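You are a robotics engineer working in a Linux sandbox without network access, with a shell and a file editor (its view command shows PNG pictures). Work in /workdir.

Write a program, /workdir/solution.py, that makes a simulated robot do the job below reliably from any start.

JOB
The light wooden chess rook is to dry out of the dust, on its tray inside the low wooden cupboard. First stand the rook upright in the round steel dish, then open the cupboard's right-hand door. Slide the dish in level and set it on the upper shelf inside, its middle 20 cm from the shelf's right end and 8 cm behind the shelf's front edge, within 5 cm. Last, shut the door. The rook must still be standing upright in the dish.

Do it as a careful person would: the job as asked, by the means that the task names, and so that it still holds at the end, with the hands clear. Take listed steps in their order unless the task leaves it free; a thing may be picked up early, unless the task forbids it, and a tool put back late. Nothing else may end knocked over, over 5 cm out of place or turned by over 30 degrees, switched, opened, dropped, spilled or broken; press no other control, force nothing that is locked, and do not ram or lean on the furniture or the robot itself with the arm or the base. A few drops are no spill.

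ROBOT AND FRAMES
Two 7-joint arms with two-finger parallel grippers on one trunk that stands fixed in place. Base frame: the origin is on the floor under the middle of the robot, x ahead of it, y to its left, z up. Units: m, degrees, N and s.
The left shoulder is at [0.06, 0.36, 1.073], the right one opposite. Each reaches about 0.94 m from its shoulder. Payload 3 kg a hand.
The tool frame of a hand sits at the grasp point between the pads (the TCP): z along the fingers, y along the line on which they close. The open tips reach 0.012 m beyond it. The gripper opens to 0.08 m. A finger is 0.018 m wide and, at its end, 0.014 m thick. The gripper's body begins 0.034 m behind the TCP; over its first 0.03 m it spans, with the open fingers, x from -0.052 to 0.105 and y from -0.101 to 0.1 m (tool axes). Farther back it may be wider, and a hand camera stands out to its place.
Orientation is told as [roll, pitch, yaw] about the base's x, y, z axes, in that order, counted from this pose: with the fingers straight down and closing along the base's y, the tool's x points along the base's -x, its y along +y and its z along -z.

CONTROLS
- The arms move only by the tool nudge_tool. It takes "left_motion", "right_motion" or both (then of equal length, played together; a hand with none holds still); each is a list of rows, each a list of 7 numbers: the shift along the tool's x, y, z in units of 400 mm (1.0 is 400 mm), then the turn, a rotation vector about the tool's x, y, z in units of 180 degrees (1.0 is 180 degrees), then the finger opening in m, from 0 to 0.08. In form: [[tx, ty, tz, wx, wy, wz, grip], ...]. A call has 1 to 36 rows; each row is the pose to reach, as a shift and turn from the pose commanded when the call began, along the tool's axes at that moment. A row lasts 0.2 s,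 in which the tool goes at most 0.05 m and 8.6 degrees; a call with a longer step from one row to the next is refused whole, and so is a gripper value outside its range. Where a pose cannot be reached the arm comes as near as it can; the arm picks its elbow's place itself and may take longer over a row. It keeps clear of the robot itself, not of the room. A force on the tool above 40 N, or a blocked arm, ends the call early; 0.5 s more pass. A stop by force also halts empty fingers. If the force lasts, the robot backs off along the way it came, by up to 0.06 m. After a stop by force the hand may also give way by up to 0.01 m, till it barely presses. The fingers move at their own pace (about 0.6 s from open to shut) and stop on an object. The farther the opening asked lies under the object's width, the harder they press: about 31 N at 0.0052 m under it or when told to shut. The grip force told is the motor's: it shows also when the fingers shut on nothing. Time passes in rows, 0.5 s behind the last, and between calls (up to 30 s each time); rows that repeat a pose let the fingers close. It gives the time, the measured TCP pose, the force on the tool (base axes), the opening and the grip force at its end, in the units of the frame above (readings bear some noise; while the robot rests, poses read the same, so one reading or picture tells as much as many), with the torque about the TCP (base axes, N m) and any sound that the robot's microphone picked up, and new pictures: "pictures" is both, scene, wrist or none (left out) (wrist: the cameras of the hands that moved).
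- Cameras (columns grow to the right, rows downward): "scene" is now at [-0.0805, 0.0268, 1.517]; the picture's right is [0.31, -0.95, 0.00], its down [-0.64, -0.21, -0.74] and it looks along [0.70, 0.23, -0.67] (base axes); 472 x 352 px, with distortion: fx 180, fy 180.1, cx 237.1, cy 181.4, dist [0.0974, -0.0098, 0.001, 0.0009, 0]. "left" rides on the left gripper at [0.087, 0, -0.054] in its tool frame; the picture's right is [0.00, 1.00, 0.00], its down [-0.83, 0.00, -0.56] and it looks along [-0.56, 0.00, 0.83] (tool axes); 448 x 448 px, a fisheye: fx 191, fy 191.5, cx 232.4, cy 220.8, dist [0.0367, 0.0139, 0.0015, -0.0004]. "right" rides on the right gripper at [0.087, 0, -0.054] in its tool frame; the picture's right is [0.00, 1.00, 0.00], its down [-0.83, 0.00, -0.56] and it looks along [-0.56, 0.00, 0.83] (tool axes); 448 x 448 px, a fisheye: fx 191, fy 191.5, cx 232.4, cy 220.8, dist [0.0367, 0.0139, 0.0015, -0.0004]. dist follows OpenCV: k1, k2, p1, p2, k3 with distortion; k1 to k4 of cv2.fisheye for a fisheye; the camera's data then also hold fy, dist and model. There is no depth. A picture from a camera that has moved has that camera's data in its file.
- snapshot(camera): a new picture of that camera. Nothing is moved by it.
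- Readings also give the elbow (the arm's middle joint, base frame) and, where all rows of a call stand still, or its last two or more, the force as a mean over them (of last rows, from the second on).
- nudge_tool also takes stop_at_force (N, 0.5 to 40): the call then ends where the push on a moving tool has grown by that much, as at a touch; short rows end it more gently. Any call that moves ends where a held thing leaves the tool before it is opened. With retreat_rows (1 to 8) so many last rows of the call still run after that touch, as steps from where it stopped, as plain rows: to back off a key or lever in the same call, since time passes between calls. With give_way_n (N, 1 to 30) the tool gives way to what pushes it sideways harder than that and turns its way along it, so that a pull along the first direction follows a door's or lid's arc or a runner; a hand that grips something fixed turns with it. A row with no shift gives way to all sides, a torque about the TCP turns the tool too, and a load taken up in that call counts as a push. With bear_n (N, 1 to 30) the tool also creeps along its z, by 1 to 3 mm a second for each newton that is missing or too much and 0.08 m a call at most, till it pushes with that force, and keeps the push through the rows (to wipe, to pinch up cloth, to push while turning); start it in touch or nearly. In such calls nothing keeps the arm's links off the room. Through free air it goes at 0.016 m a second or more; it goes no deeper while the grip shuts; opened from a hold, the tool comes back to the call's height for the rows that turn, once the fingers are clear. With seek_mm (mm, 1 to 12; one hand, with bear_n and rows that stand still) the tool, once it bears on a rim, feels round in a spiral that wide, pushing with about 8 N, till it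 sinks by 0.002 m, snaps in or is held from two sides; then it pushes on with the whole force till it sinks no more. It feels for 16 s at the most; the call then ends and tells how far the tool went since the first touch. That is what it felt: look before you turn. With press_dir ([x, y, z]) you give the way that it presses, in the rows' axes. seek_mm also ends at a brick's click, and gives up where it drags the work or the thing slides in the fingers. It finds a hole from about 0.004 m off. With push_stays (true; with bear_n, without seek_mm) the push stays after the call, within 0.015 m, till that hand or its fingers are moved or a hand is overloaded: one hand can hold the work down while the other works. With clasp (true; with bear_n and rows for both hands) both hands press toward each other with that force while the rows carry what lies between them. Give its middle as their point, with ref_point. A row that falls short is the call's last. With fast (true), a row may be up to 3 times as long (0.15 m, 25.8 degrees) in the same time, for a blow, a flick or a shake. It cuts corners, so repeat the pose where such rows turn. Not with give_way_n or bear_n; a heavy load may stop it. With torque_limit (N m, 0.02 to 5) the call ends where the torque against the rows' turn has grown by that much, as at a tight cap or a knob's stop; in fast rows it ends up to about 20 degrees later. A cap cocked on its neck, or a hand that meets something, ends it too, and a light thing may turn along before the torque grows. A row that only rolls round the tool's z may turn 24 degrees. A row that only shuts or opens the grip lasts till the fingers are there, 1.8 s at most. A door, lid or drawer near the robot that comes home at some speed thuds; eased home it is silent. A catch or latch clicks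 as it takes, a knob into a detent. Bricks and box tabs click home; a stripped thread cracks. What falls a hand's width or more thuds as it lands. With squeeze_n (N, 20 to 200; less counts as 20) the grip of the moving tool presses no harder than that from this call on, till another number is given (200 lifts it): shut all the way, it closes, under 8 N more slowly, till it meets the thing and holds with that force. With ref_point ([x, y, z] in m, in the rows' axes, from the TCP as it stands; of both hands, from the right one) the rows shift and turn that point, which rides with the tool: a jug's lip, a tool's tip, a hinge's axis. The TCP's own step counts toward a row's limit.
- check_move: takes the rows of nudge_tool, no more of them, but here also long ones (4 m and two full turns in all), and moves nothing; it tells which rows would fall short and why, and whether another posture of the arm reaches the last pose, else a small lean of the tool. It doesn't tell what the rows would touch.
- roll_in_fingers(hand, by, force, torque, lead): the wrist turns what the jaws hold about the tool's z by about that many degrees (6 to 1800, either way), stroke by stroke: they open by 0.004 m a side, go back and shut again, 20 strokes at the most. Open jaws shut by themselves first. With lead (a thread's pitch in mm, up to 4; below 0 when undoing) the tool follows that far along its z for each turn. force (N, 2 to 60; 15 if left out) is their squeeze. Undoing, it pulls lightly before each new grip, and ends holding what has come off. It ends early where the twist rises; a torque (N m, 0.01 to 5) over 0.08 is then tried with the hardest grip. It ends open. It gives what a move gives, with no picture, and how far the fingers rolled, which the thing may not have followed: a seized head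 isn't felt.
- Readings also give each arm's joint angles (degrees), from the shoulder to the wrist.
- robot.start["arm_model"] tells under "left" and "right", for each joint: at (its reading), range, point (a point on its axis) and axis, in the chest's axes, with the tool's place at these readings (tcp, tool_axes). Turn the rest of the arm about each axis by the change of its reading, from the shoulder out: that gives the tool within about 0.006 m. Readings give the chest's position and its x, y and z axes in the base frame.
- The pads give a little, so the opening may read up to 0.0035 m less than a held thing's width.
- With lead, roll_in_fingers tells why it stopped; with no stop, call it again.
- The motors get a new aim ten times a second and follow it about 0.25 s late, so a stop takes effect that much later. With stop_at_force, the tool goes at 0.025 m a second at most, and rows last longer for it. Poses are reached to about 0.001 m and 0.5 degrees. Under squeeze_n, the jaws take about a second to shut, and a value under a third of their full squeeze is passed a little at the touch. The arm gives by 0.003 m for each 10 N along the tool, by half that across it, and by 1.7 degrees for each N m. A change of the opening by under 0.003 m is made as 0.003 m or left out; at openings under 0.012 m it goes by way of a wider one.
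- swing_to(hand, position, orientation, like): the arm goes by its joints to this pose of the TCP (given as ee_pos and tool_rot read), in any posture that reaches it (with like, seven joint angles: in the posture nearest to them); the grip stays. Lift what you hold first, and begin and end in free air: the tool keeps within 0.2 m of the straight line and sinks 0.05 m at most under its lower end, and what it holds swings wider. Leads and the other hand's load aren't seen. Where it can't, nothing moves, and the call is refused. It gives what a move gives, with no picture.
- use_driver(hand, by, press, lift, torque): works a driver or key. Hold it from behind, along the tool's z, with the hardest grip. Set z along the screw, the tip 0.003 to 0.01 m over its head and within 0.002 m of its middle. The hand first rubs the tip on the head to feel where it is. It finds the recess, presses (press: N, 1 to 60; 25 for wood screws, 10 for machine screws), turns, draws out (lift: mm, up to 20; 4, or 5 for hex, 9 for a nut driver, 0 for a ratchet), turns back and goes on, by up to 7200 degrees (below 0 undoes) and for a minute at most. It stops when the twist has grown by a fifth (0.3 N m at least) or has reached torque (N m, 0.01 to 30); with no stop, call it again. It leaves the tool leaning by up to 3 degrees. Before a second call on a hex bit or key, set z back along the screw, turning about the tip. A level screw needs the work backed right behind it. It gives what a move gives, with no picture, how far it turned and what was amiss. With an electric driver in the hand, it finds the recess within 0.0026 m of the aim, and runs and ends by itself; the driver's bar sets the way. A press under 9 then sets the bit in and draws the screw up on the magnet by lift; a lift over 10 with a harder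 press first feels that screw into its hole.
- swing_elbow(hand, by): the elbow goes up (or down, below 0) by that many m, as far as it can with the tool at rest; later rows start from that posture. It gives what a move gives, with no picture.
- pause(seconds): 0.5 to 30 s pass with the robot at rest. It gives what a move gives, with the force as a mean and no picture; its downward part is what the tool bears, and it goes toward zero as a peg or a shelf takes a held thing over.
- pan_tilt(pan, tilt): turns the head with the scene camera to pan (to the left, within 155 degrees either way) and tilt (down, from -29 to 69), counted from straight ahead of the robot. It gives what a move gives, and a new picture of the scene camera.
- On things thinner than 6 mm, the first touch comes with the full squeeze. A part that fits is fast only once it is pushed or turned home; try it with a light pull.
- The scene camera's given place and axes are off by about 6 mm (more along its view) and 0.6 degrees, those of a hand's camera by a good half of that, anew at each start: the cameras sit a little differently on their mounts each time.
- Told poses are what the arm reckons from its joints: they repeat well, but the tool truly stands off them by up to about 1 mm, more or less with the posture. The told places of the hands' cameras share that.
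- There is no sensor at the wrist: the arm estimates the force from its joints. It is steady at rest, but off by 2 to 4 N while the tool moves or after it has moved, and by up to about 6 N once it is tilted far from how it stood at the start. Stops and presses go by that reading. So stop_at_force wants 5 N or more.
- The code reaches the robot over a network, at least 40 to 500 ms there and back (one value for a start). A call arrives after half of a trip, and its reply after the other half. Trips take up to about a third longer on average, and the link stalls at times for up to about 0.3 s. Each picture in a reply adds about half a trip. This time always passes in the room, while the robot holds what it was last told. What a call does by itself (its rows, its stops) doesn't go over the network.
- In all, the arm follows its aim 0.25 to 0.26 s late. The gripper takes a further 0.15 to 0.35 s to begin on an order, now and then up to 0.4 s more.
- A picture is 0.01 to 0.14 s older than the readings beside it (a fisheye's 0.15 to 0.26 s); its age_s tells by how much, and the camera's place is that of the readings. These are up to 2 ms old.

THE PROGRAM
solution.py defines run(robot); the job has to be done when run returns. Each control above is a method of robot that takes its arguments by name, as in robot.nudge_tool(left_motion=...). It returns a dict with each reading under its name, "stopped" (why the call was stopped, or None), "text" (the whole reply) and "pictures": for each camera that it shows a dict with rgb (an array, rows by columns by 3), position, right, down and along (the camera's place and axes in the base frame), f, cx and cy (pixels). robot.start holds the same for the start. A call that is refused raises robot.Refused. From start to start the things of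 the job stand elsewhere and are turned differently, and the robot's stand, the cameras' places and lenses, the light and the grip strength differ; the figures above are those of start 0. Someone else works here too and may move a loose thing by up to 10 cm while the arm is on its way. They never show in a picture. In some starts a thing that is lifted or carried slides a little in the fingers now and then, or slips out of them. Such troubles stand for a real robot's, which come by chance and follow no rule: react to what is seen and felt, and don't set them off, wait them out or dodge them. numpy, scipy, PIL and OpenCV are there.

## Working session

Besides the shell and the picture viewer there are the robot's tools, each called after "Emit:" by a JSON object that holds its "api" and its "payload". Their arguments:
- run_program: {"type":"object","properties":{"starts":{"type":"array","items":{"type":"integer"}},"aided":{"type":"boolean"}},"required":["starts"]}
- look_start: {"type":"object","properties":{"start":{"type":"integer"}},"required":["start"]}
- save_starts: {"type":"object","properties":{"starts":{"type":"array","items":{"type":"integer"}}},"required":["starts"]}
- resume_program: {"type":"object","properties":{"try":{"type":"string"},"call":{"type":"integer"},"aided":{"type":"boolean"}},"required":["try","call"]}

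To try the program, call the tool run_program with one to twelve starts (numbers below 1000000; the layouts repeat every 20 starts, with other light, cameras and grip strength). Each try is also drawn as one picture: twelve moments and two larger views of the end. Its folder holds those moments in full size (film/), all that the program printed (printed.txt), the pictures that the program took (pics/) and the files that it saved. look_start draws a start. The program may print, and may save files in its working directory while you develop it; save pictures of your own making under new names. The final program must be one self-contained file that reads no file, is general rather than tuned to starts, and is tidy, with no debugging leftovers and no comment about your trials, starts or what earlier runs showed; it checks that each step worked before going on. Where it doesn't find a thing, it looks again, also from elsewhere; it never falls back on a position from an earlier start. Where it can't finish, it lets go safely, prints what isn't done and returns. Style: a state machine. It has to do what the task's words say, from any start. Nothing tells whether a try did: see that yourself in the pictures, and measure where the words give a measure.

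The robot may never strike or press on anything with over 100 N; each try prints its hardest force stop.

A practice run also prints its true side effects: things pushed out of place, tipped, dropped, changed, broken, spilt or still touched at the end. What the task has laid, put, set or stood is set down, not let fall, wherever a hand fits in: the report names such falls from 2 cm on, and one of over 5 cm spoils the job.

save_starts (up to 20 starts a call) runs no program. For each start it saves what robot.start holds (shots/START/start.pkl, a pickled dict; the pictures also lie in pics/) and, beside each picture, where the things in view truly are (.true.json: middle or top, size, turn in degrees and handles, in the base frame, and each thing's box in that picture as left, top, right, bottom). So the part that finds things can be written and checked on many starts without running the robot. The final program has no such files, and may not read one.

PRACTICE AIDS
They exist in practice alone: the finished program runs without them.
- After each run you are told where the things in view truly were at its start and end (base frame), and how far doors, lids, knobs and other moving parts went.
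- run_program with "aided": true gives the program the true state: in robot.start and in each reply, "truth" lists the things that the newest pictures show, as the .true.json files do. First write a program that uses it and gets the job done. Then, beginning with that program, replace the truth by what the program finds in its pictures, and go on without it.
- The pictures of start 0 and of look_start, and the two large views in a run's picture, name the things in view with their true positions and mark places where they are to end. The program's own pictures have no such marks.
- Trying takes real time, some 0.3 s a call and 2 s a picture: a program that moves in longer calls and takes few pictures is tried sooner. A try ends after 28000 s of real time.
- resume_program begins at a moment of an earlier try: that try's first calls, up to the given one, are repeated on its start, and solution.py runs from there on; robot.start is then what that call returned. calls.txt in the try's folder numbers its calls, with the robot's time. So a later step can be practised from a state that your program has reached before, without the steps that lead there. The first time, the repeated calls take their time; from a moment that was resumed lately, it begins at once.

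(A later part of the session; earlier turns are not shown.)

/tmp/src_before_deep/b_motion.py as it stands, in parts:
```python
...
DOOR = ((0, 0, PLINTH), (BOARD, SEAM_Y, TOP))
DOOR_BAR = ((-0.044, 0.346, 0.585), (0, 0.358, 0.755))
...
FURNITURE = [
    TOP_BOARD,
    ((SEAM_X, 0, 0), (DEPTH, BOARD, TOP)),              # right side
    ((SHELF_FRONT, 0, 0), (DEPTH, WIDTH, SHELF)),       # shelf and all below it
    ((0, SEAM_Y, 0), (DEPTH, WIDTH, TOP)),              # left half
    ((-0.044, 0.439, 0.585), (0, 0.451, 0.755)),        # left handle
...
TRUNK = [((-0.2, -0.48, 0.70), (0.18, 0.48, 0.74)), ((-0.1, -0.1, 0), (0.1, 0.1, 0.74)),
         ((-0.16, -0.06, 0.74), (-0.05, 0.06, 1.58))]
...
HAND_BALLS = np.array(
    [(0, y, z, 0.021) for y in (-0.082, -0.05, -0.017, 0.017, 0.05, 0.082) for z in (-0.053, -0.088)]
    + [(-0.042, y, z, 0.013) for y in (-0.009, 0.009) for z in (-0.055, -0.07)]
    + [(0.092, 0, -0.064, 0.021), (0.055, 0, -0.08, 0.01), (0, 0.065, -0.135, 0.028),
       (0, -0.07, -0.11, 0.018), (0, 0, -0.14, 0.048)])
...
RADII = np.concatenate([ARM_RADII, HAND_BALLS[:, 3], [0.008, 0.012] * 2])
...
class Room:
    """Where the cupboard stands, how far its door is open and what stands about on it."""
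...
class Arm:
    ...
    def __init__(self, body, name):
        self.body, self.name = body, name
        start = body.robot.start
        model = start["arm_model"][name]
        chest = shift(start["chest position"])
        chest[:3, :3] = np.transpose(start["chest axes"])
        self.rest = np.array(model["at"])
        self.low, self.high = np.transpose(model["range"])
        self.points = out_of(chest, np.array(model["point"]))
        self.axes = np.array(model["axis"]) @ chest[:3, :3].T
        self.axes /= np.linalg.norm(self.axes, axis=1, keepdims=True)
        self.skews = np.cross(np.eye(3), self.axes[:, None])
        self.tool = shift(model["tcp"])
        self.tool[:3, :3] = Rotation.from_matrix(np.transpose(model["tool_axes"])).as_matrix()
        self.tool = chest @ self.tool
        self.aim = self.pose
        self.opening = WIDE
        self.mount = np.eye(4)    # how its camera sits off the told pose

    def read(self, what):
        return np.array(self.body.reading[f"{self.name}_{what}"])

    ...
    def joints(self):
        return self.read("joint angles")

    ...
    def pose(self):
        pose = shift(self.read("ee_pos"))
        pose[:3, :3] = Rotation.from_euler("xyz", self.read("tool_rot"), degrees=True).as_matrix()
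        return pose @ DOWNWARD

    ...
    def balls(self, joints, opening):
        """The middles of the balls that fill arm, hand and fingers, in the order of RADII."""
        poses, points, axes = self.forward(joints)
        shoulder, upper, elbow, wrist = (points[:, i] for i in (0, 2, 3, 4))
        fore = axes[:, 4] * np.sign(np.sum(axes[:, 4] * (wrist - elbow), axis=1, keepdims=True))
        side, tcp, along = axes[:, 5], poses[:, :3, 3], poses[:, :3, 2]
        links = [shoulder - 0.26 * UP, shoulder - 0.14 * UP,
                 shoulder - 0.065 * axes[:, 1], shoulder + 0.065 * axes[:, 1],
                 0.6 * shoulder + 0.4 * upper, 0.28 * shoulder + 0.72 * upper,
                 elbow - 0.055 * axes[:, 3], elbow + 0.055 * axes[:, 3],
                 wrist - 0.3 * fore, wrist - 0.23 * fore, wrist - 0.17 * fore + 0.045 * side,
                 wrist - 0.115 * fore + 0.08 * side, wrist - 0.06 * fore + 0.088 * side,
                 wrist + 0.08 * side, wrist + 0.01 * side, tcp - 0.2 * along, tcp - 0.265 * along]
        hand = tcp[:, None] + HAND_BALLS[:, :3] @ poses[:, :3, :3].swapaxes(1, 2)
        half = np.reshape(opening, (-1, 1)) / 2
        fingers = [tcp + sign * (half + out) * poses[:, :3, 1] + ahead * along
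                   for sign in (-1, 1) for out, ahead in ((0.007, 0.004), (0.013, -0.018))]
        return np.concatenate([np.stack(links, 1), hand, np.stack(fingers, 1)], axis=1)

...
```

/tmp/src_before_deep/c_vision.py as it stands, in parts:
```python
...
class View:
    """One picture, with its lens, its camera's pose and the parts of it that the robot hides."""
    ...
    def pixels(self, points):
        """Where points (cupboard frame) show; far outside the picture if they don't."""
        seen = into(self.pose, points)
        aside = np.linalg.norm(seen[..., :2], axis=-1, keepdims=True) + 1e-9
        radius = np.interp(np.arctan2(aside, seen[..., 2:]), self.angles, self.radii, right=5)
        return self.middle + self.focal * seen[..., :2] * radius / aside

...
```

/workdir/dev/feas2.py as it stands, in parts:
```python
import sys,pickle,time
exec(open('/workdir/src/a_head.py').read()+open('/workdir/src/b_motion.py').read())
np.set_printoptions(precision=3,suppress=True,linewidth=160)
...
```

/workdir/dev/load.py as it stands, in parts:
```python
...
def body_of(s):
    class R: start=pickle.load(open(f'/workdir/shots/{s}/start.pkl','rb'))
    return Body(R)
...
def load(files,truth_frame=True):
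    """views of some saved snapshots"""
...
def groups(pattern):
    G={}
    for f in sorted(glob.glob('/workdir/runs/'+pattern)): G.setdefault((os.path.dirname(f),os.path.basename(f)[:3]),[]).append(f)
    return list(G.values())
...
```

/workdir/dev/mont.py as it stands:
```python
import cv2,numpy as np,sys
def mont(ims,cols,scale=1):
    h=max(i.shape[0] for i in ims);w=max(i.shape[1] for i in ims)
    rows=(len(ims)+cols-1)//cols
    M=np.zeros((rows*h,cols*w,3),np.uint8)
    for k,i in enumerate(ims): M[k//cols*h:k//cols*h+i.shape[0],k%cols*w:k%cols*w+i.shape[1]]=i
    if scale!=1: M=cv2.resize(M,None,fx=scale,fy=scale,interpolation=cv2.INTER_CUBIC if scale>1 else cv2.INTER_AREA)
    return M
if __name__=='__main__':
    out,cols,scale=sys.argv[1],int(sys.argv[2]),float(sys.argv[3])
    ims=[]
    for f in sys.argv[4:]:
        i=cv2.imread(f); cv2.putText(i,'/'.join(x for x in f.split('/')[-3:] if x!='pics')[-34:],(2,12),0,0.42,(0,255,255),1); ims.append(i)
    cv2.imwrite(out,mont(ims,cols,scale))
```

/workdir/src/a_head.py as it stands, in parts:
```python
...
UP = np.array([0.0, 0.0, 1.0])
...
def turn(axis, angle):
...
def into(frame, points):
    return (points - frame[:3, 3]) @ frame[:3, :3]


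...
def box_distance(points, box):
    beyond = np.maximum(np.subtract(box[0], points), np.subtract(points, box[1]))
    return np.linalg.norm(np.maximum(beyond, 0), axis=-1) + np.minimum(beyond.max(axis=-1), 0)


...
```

View /workdir/runs/016_start11/film.png

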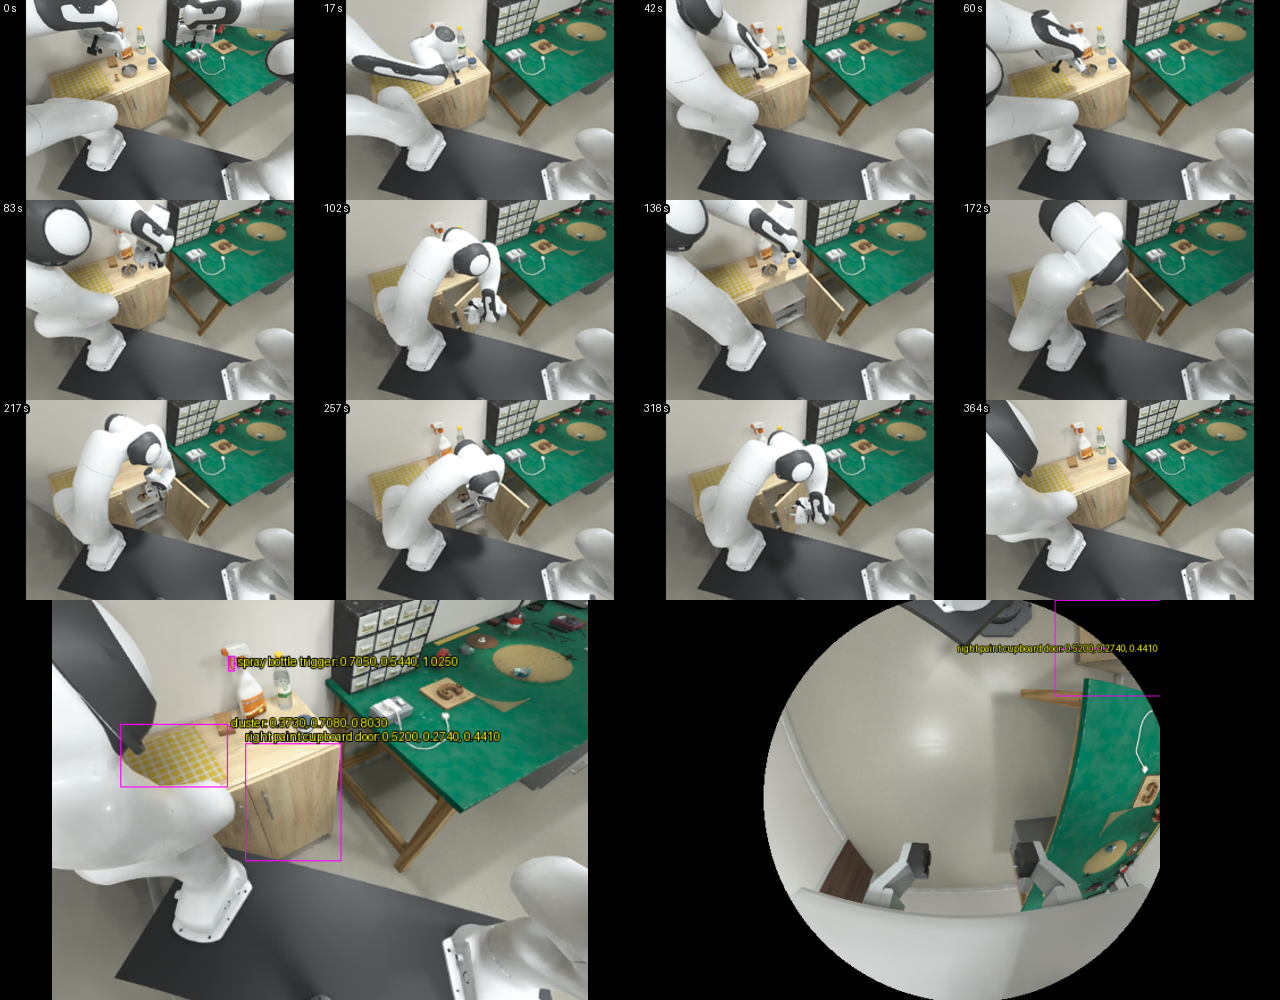

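```bash
cd /workdir && cat dev/feas3.py | head -40; cat > dev/e18.py <<'EOF'
exec(open('/workdir/dev/load.py').read())
b,V=load(groups('016_start11/v09*')[0],False); arm=b.arms[0]; b.room.door=90.3
names=['top','rside','shelf','lhalf','lhandle','wall','lwall','bench','bframe','b1','b2','door','bar','t0','t1','t2']
def show(q,op=.08):
    B=arm.balls(np.array([q],float),op)[0]; ins=into(b.room.frame,B); od=into(turn('z',b.room.door),ins)
    G=np.array([box_distance(ins,x) for x in FURNITURE]+[box_distance(od,x) for x in (DOOR,DOOR_BAR)]+[box_distance(B,x) for x in TRUNK])-RADII
    G[:,:4]=9
    print(np.round(q),[(names[i],int(G[i].argmin()),round(float(G[i].min()),3)) for i in np.argsort(G.min(1))[:4]])
    return ins
for q in ([44,74,-19,100,140,-6,-57],[44,71,-15,98,139,-12,-55]): ins=show(q)
print(np.c_[np.arange(len(ins)),ins,RADII][:17])
Q=[[44,71,-15,98,139,-12,-55],[31,43,-2,122,101,11,-45],[18,16,10,146,64,34,-35]]
for a,c in zip(Q,Q[1:]):
    for q in np.linspace(a,c,7): show(q)
EOF
python3 dev/e18.py; sed -n '/^11[0-9] /p' runs/016_start11/calls.txt | cut -c1-200
```

```text
exec(open('/workdir/dev/load.py').read())
LAY=[((.726,.198),45),((.761,.162),45),((.726,.056),45),((.655,.056),45),((.726,.127),45),((.797,.339),45),((.761,.092),45),((.655,.127),45),((.603,-.424),0)]
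b=body_of(0)
def diag(self, arm, routes, doors, extra=0):
    keys = self.room.frame @ np.array([route.poses for route in routes])
    joints = arm.seeds(keys[:, 0])
    if extra:
        rnd=np.random.default_rng(1)
        joints=np.vstack([joints]+[np.clip(joints+rnd.normal(0,45,joints.shape),arm.low+5,arm.high-5) for _ in range(extra)])
    which = np.arange(len(joints)) % len(routes)
    first, fine = arm.inverse(keys[which, 0], joints, 30)
    print('   seeds ok',fine.sum(),'of',len(fine))
    which, first, joints = which[fine], first[fine], first[fine]
    openings = np.array([route.grip.opening for route in routes])
    least = np.full((len(which), 5), np.inf)
    stops = [(0, 0, 0.0)]
    for leg in range(1, keys.shape[1]):
        a, b = keys[:, leg - 1], keys[:, leg]
        size = max(np.linalg.norm((a - b)[:, :3, 3], axis=1).max() / 0.05, np.linalg.norm(turn_between(a, b), axis=1).max() / 0.25)
        stops += [(leg - 1, leg, share) for share in np.linspace(0, 1, int(size) + 2)[1:]]
    for a, b, share in stops:
        if not len(which): return
        before = joints
        joints, fine = arm.inverse(blend(keys[which, a], keys[which, b], share), joints, 5)
        balls = arm.balls(joints, openings[which])
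        gap = self.gaps(balls, doors and doors[a] + share * (doors[b] - doors[a]))
        slack = np.minimum(joints - arm.low, arm.high - joints)
        slack[:, 3] = np.minimum(slack[:, 3], joints[:, 3] - 30)
        least = np.minimum(least, np.stack([gap[:, LINKS].min(1), gap[:, HAND].min(1), self.room.things_gap(balls).min(1), slack.min(1), 45 - np.abs(joints - before).max(1)], axis=1))
        bad=[~fine, least[:,0]<=.008, least[:,1]<=.002, least[:,3]<=0, least[:,4]<=0]
        ok=~np.any(bad,axis=0)
        if (~ok).any(): print('   leg',b,'%.2f'%share,'n',len(which),'reach,link,hand,slack,jump',[int(x.sum()) for x in bad],'link idx',Counter((gap[bad[1]][:,LINKS].argmin(1)+4).tolist()).most_common(3))
        which, first, joints, least = which[ok], first[ok], joints[ok], least[ok]
    cost = shortfall(least, np.array([0.05, 0.02, 0.02, 30, 30])) @ [2, 1, 2, 2, 1]
    for i in np.argsort(cost)[:5]: print('   best',which[i],round(cost[i],2),least[i],first[i].round(),joints[i].round())
def trace(arm,poses,joints,opening,doors=None):
    keys=b.room.frame@np.array(poses); j=joints[None]
    j,_=arm.inverse(keys[:1],j,30)
    for leg in range(1,len(keys)):
        d,a=apart(keys[leg-1],keys[leg])
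[ 44  74 -19 100 140  -6 -57] [('top', 15, 0.025), ('lhalf', 27, 0.073), ('door', 14, 0.085), ('shelf', 38, 0.099)]
[ 44  71 -15  98 139 -12 -55] [('top', 15, 0.047), ('door', 14, 0.051), ('rside', 17, 0.074), ('lhalf', 27, 0.11)]
[[ 0.    -0.258  0.587  0.813  0.09 ]
 [ 1.    -0.258  0.587  0.933  0.07 ]
 [ 2.    -0.323  0.586  1.073  0.065]
 [ 3.    -0.193  0.588  1.073  0.065]
 [ 4.    -0.255  0.467  1.114  0.065]
 [ 5.    -0.253  0.372  1.147  0.065]
 [ 6.    -0.283  0.257  1.087  0.06 ]
 [ 7.    -0.177  0.268  1.114  0.06 ]
 [ 8.    -0.203  0.167  1.037  0.06 ]
 [ 9.    -0.185  0.155  0.97   0.058]
 [10.    -0.204  0.17   0.899  0.048]
 [11.    -0.216  0.18   0.836  0.036]
 [12.    -0.208  0.175  0.781  0.038]
 [13.    -0.187  0.16   0.727  0.05 ]
 [14.    -0.133  0.12   0.749  0.052]
 [15.    -0.077  0.187  0.764  0.05 ]
 [16.    -0.101  0.188  0.824  0.044]]
[ 44.  71. -15.  98. 139. -12. -55.] [('top', 15, 0.047), ('door', 14, 0.051), ('rside', 17, 0.074), ('lhalf', 27, 0.11)]
[ 42.  66. -13. 102. 133.  -8. -53.] [('top', 15, 0.038), ('door', 14, 0.054), ('rside', 17, 0.068), ('lhalf', 28, 0.121)]
[ 40.  62. -11. 106. 126.  -4. -52.] [('top', 37, 0.03), ('door', 17, 0.045), ('rside', 17, 0.064), ('lhalf', 28, 0.129)]
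[ 38.  57.  -8. 110. 120.  -0. -50.] [('top', 37, 0.022), ('door', 17, 0.037), ('rside', 17, 0.066), ('lhalf', 28, 0.138)]
[ 35.  52.  -6. 114. 114.   3. -48.] [('top', 37, 0.021), ('door', 17, 0.03), ('rside', 17, 0.072), ('lhalf', 35, 0.146)]
[ 33.  48.  -4. 118. 107.   7. -47.] [('top', 37, 0.024), ('door', 17, 0.025), ('rside', 17, 0.083), ('lhalf', 35, 0.151)]
[ 31.  43.  -2. 122. 101.  11. -45.] [('door', 17, 0.023), ('top', 35, 0.028), ('rside', 29, 0.093), ('lhalf', 35, 0.156)]
[ 31.  43.  -2. 122. 101.  11. -45.] [('door', 17, 0.023), ('top', 35, 0.028), ('rside', 29, 0.093), ('lhalf', 35, 0.156)]
[ 29.  38.   0. 126.  95.  15. -43.] [('door', 17, 0.026), ('top', 35, 0.031), ('rside', 29, 0.097), ('lhalf', 35, 0.158)]
[ 27.  34.   2. 130.  89.  19. -42.] [('door', 17, 0.033), ('top', 35, 0.039), ('rside', 29, 0.107), ('lhalf', 35, 0.16)]
[ 24.  30.   4. 134.  82.  22. -40.] [('door', 17, 0.05), ('top', 35, 0.05), ('rside', 29, 0.122), ('lhalf', 35, 0.162)]
[ 22.  25.   6. 138.  76.  26. -38.] [('top', 35, 0.065), ('door', 17, 0.073), ('rside', 29, 0.141), ('lhalf', 35, 0.164)]
[ 20.  20.   8. 142.  70.  30. -37.] [('top', 28, 0.077), ('door', 38, 0.097), ('lhalf', 35, 0.165), ('rside', 31, 0.165)]
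[ 18.  16.  10. 146.  64.  34. -35.] [('top', 28, 0.091), ('door', 38, 0.123), ('lhalf', 28, 0.161), ('t0', 33, 0.18)]
110 222.4 s swing_to
111 223.7 s nudge_tool
112 224.1 s snapshot
113 225.6 s nudge_tool
114 226.0 s snapshot
115 229.9 s nudge_tool
116 230.3 s snapshot
117 231.8 s nudge_tool
118 232.2 s snapshot
119 236.1 s nudge_tool
```

```bash
cd /workdir && sed -n '/^10[0-9] /p' runs/016_start11/calls.txt | cut -c1-200; cat > solution.py <<'EOF'
import numpy as np
def door(r): return [(t['name'], t.get('now')) for t in r.get('truth', []) if 'right paint' in t['name']]
def run(robot):
    print(robot.start['text'][:900])
    r = robot.pan_tilt(pan=15, tilt=55); print(door(r))
    r = robot.snapshot(camera='left'); print(door(r))
    r = robot.snapshot(camera='right'); print(door(r))
EOF
```

```text
100 204.2 s swing_to
101 206.1 s swing_to
102 207.9 s swing_to
103 209.7 s nudge_tool
104 210.9 s nudge_tool
105 211.3 s snapshot
106 213.1 s nudge_tool
107 216.8 s swing_to
108 218.7 s swing_to
109 220.7 s swing_to
```

```bash
cd /workdir && cat solution.py
```

```text
import numpy as np
def door(r): return [(t['name'], t.get('now')) for t in r.get('truth', []) if 'right paint' in t['name']]
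def run(robot):
    print(robot.start['text'][:900])
    r = robot.pan_tilt(pan=15, tilt=55); print(door(r))
    r = robot.snapshot(camera='left'); print(door(r))
    r = robot.snapshot(camera='right'); print(door(r))
```

Emit:
{"api": "resume_program", "payload": {"try": "016_start11", "call": 106, "aided": true}}

```text
start 11: the program ran to its end; ended at 216 s after 3 calls; force stops 0; side effects: none; picture: runs/017_start11/film.png
truly, at the start (base frame, m): chess rook middle [0.472, 0.491, 0.828], turned 25.0 degrees; parts dish top [0.574, 0.434, 0.814], turned -37.0 degrees; right paint cupboard door middle [0.52, 0.274, 0.441], turned to 0.0 degrees (shut 0.0, open 108.0); steel parts dish middle [0.574, 0.434, 0.817], turned -37.0 degrees; motor lead plug middle [0.861, -0.022, 0.852], turned -45.0 degrees; lid middle [0.679, 0.283, 0.863], turned -30.0 degrees; motor lead middle [0.782, -0.177, 0.811]; spray bottle trigger middle [0.705, 0.544, 1.025], turned to -0.0 degrees (shut 0.0, open 20.0); left outlet switch middle [0.916, -0.068, 0.844], turned to -12.0 degrees (shut -12.0, open 12.0); white paint pot middle [0.679, 0.283, 0.833], turned -30.0 degrees; spray bottle middle [0.735, 0.523, 0.935], turned -35.0 degrees; duster middle [0.373, 0.708, 0.803], its own corners [[0.148, 0.695, 0.803], [0.385, 0.483, 0.803], [0.597, 0.722, 0.804], [0.361, 0.932, 0.806]], 100% lying open; sanding block middle [0.636, 0.608, 0.815], turned 35.0 degrees; lid middle [0.827, 0.417, 1.01], turned -45.0 degrees
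truly, at the end (base frame, m): chess rook middle [0.589, 0.366, 0.491], turned 8.0 degrees; parts dish top [0.584, 0.363, 0.463], turned -51.0 degrees; right paint cupboard door middle [0.525, -0.024, 0.441], turned to 96.8 degrees (shut 0.0, open 108.0); steel parts dish middle [0.584, 0.363, 0.466], turned -51.0 degrees; top paint cupboard shelf top [0.527, 0.562, 0.449], turned -45.0 degrees; wood varnish tin middle [0.406, 0.527, 0.508], turned -34.0 degrees; wood varnish tin middle [0.316, 0.618, 0.508], turned -47.0 degrees; left paint cupboard door middle [0.239, 0.556, 0.441], turned to 0.0 degrees (shut 0.0, open 108.0); hand brush middle [0.558, 0.35, 0.137], turned -44.0 degrees; sanding block middle [0.636, 0.608, 0.815], turned 35.0 degrees
truly, parts that move: right paint cupboard door turns from 0 (shut) to 108 (open) degrees: 0 at the start, 0 to 96.8 on the way, 96.8 at the end; spray bottle trigger turns from 0 (shut) to 20 (open) degrees: -0 at the start, -0 to -0 on the way, -0 at the end; left outlet switch turns from -12 (shut) to 12 (open) degrees: -12 at the start, -12 to -12 on the way, -12 at the end; left paint cupboard door turns from 0 (shut) to 108 (open) degrees: 0 at the start, 0 to 0 on the way, 0 at the end
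time_s: 213.1
left_ee_pos: [0.5205, 0.2599, 0.5778]
left_tool_rot: [0.1, -22.2, 45.1]
left_force: [2.3, 2.1, -0.8]
left_ft_torque: [-0.15, 0.3, -0.04]
left_width: 0.08
left_finger_force: 0.0
left_joint angles: [44.3, 71.1, -15.2, 98.5, 138.8, -11.9, -54.9]
left_elbow: [0.3069, 0.1489, 1.1001]
right_ee_pos: [0.3145, -0.6613, 1.1951]
right_tool_rot: [-0.1, -0.1, -50.0]
right_force: [-2.0, -1.1, -0.7]
right_ft_torque: [0.14, -0.18, 0.08]
right_width: 0.08
right_finger_force: 0.0
right_joint angles: [-49.6, -30.0, -0.1, 130.1, -0.1, 79.8, 0.3]
right_elbow: [0.0042, -0.2939, 1.388]
left joints allow a turn about the tool's z of: [220.0, -200.0]
the left forearm leant on something, up to 12 N
chest position: [0.0, 0.0, 1.073]
chest axes: [[1.0, -0.0001, 0.0], [0.0001, 1.0, 0.0], [0.0, 0.0, 1.0]]
head pan, tilt: [14.2, 56.9]
stops so far: 1
stopped in row 3 (left hand): the arm was blocked; the
[('right paint cupboard door', 96.8)]
[('right paint cupboard door', 96.8)]
[('right paint cupboard door', 96.8)]
```

```bash
cd /workdir && ls runs/017_start11/pics; python3 dev/mont.py /tmp/b.png 2 1.6 $(ls runs/017_start11/pics/*.png | tail -3)
```

```text
135_scene.json
135_scene.png
136_left.json
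136_left.png
137_right.json
137_right.png
```

View /tmp/b.png

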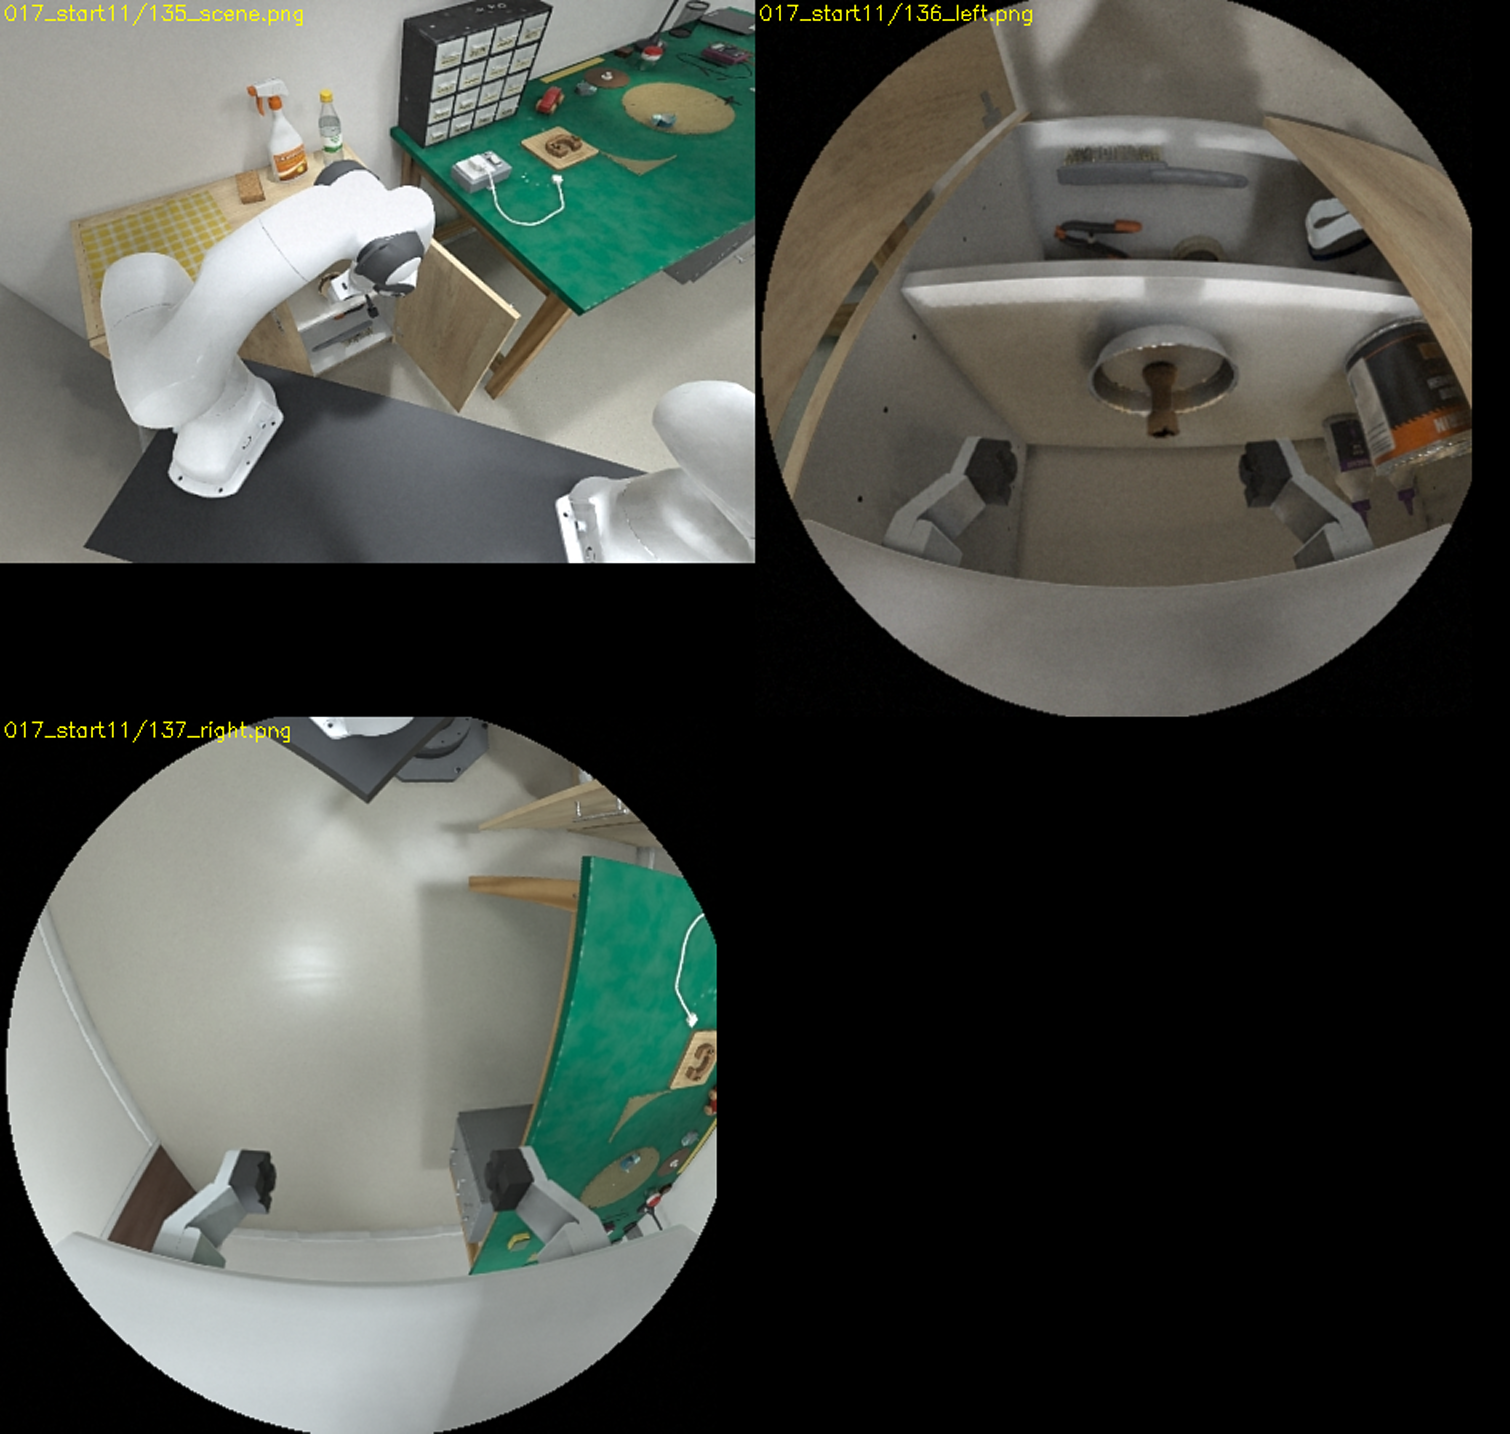

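```bash
cd /workdir && ls shots | tr '\n' ' '; cat > dev/e19.py <<'EOF'
exec(open('/workdir/dev/load.py').read())
ims=[]
for s in (0,3,8,11,19,14):
    b=body_of(s); b.room=Room(np.eye(4)); p=b.robot.start['pictures']['scene']; v=View(p,b,None)
    im=cv2.resize(p['rgb'][...,::-1].copy(),None,fx=1.5,fy=1.5)
    for arm in b.arms:
        B=arm.balls(arm.joints[None],.08)[0]
        for i in range(4,17):
            c=v.pixels(B[i]); d=B[i]-v.pose[:3,3]; u=np.cross(d,UP); u/=np.linalg.norm(u); w=np.cross(d,u); w/=np.linalg.norm(w)
            a=np.linspace(0,2*np.pi,24)[:,None]; pts=v.pixels(B[i]+RADII[i]*(np.cos(a)*u+np.sin(a)*w))
            if np.abs(pts).max()<700: cv2.polylines(im,[np.int32(pts*1.5)],True,(0,0,255) if 10<=i<=13 else (255,0,0),1)
    print(s,b.arms[0].axes[5],b.arms[1].axes[5],b.arms[0].joints,b.arms[1].joints)
    ims.append(im)
cv2.imwrite('/tmp/b.png',mont(ims,2))
EOF
python3 dev/e19.py
```

```text
0 1 10 11 12 13 14 15 16 17 18 19 2 3 4 5 6 7 8 9 0 [-0.464  0.886 -0.001] [-0.606  0.795  0.   ] [-28.3 -28.8   1.2 151.    0.7  57.7 -27.6] [32.8 17.1  4.3 90.3 -1.3 72.6 37.3]
3 [-0.148  0.989 -0.   ] [-0.56   0.829  0.001] [ -6.5 -21.5  -2.6 138.   -1.1  63.5  -8.4] [ 28.5   9.5   5.1 109.4  -0.9  61.2  33.9]
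8 [-0.372  0.928 -0.001] [-0.77   0.638 -0.   ] [-21.5 -32.2  -0.5 143.4  -0.2  68.8 -21.8] [ 45.5  -1.8   4.9 116.5   0.2  65.2  50.3]
11 [-0.135  0.991 -0.   ] [-0.557  0.83  -0.   ] [ -6.8 -40.6  -2.  151.3  -1.3  69.4  -7.8] [28.8 26.   4.7 85.7 -2.2 68.5 33.8]
19 [0.637 0.771 0.001] [0.002 1.    0.001] [ 35.   -0.8   4.6 113.6   0.   67.2  39.5] [  1.  -40.7  -2.  147.8  -1.3  73.1  -0.2]
14 [-0.945  0.326 -0.   ] [-0.643  0.766  0.001] [-69.7 -20.1  -1.9 144.7  -0.8  55.4 -71. ] [34.8 16.7  5.1 87.9 -1.5 75.6 40. ]
```

View /tmp/b.png

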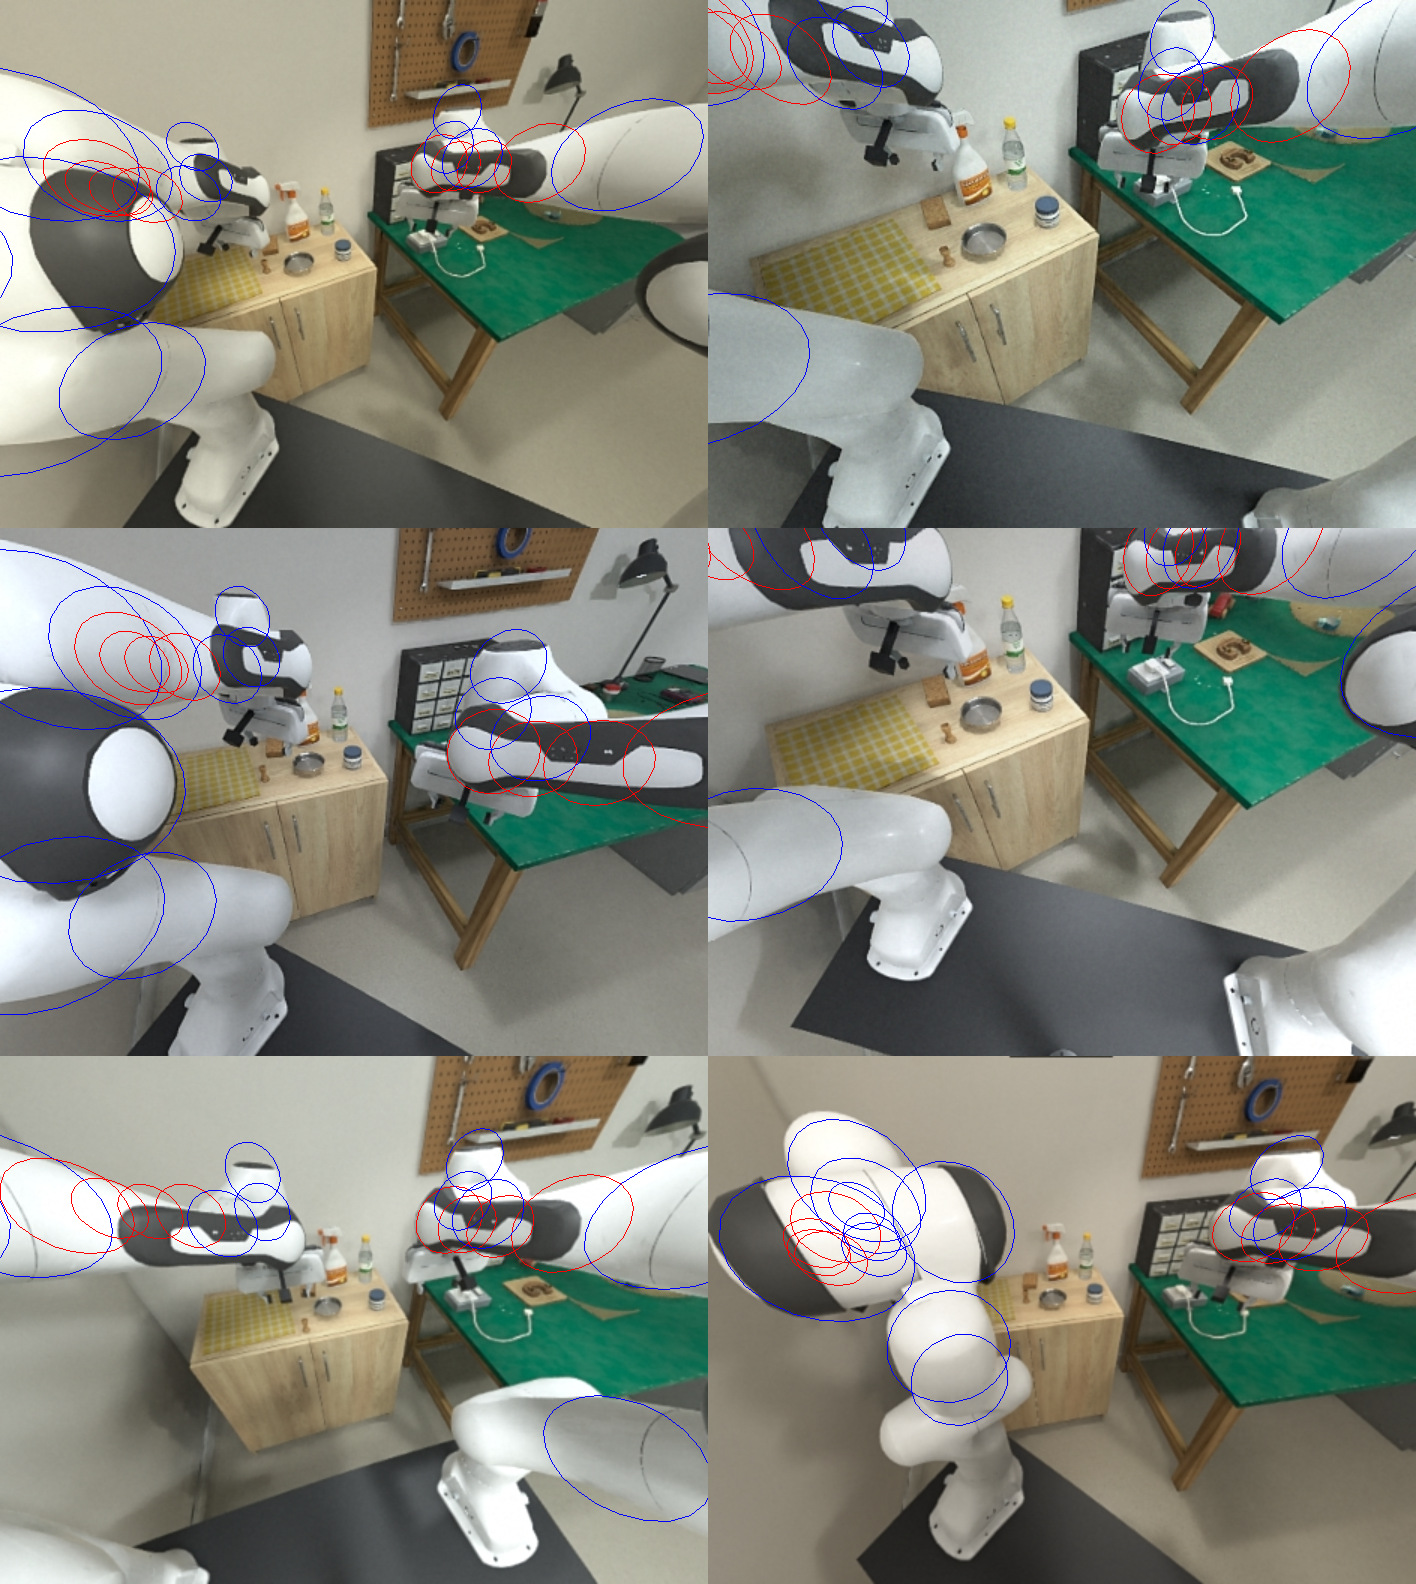

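```bash
cd /workdir && python3 - <<'EOF'
p='src/b_motion.py'; s=open(p).read()
s=s.replace("side, tcp, along = axes[:, 5], poses[:, :3, 3], poses[:, :3, 2]","side, tcp, along = self.mirror * axes[:, 5], poses[:, :3, 3], poses[:, :3, 2]")
s=s.replace("        self.body, self.name = body, name\n","        self.body, self.name = body, name\n        self.mirror = -1 if name == \"left\" else 1    # the left arm is the right one's mirror image\n")
s=s.replace("hand = tcp[:, None] + HAND_BALLS[:, :3] @ poses","hand = tcp[:, None] + HAND_BALLS[:, :3] * [1, self.mirror, 1] @ poses")
open(p,'w').write(s)
EOF
cat > dev/e19.py <<'EOF'
exec(open('/workdir/dev/load.py').read())
ims=[]
for s in (0,3,8,19):
    b=body_of(s); b.room=Room(np.eye(4)); p=b.robot.start['pictures']['scene']; v=View(p,b,None)
    k=3.2
    im=cv2.resize(p['rgb'][...,::-1].copy(),None,fx=k,fy=k,interpolation=cv2.INTER_CUBIC)
    for arm in b.arms:
        B=arm.balls(arm.joints[None],.08)[0]
        for i in list(range(10,17))+[35,36,37]:
            c=v.pixels(B[i]); d=B[i]-v.pose[:3,3]; u=np.cross(d,UP); u/=np.linalg.norm(u); w=np.cross(d,u); w/=np.linalg.norm(w)
            a=np.linspace(0,2*np.pi,24)[:,None]; pts=v.pixels(B[i]+RADII[i]*(np.cos(a)*u+np.sin(a)*w))
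            if np.abs(pts).max()<700: cv2.polylines(im,[np.int32(pts*k)],True,(0,0,255) if 10<=i<=13 else (0,255,0) if i==35 else (0,255,255) if i==36 else (255,0,0),1)
    y={0:50,3:0,8:50,19:50}[s]
    ims.append(im[int(y*k):int((y+130)*k),int(30*k):int(440*k)])
cv2.imwrite('/tmp/b.png',mont(ims,1))
EOF
python3 dev/e19.py; python3 dev/e18.py | head -2
```

```text
[ 44  74 -19 100 140  -6 -57] [('top', 13, 0.007), ('door', 13, 0.036), ('rside', 13, 0.05), ('lhalf', 17, 0.073)]
[ 44  71 -15  98 139 -12 -55] [('door', 13, 0.002), ('top', 13, 0.033), ('rside', 13, 0.048), ('lhalf', 17, 0.11)]
```

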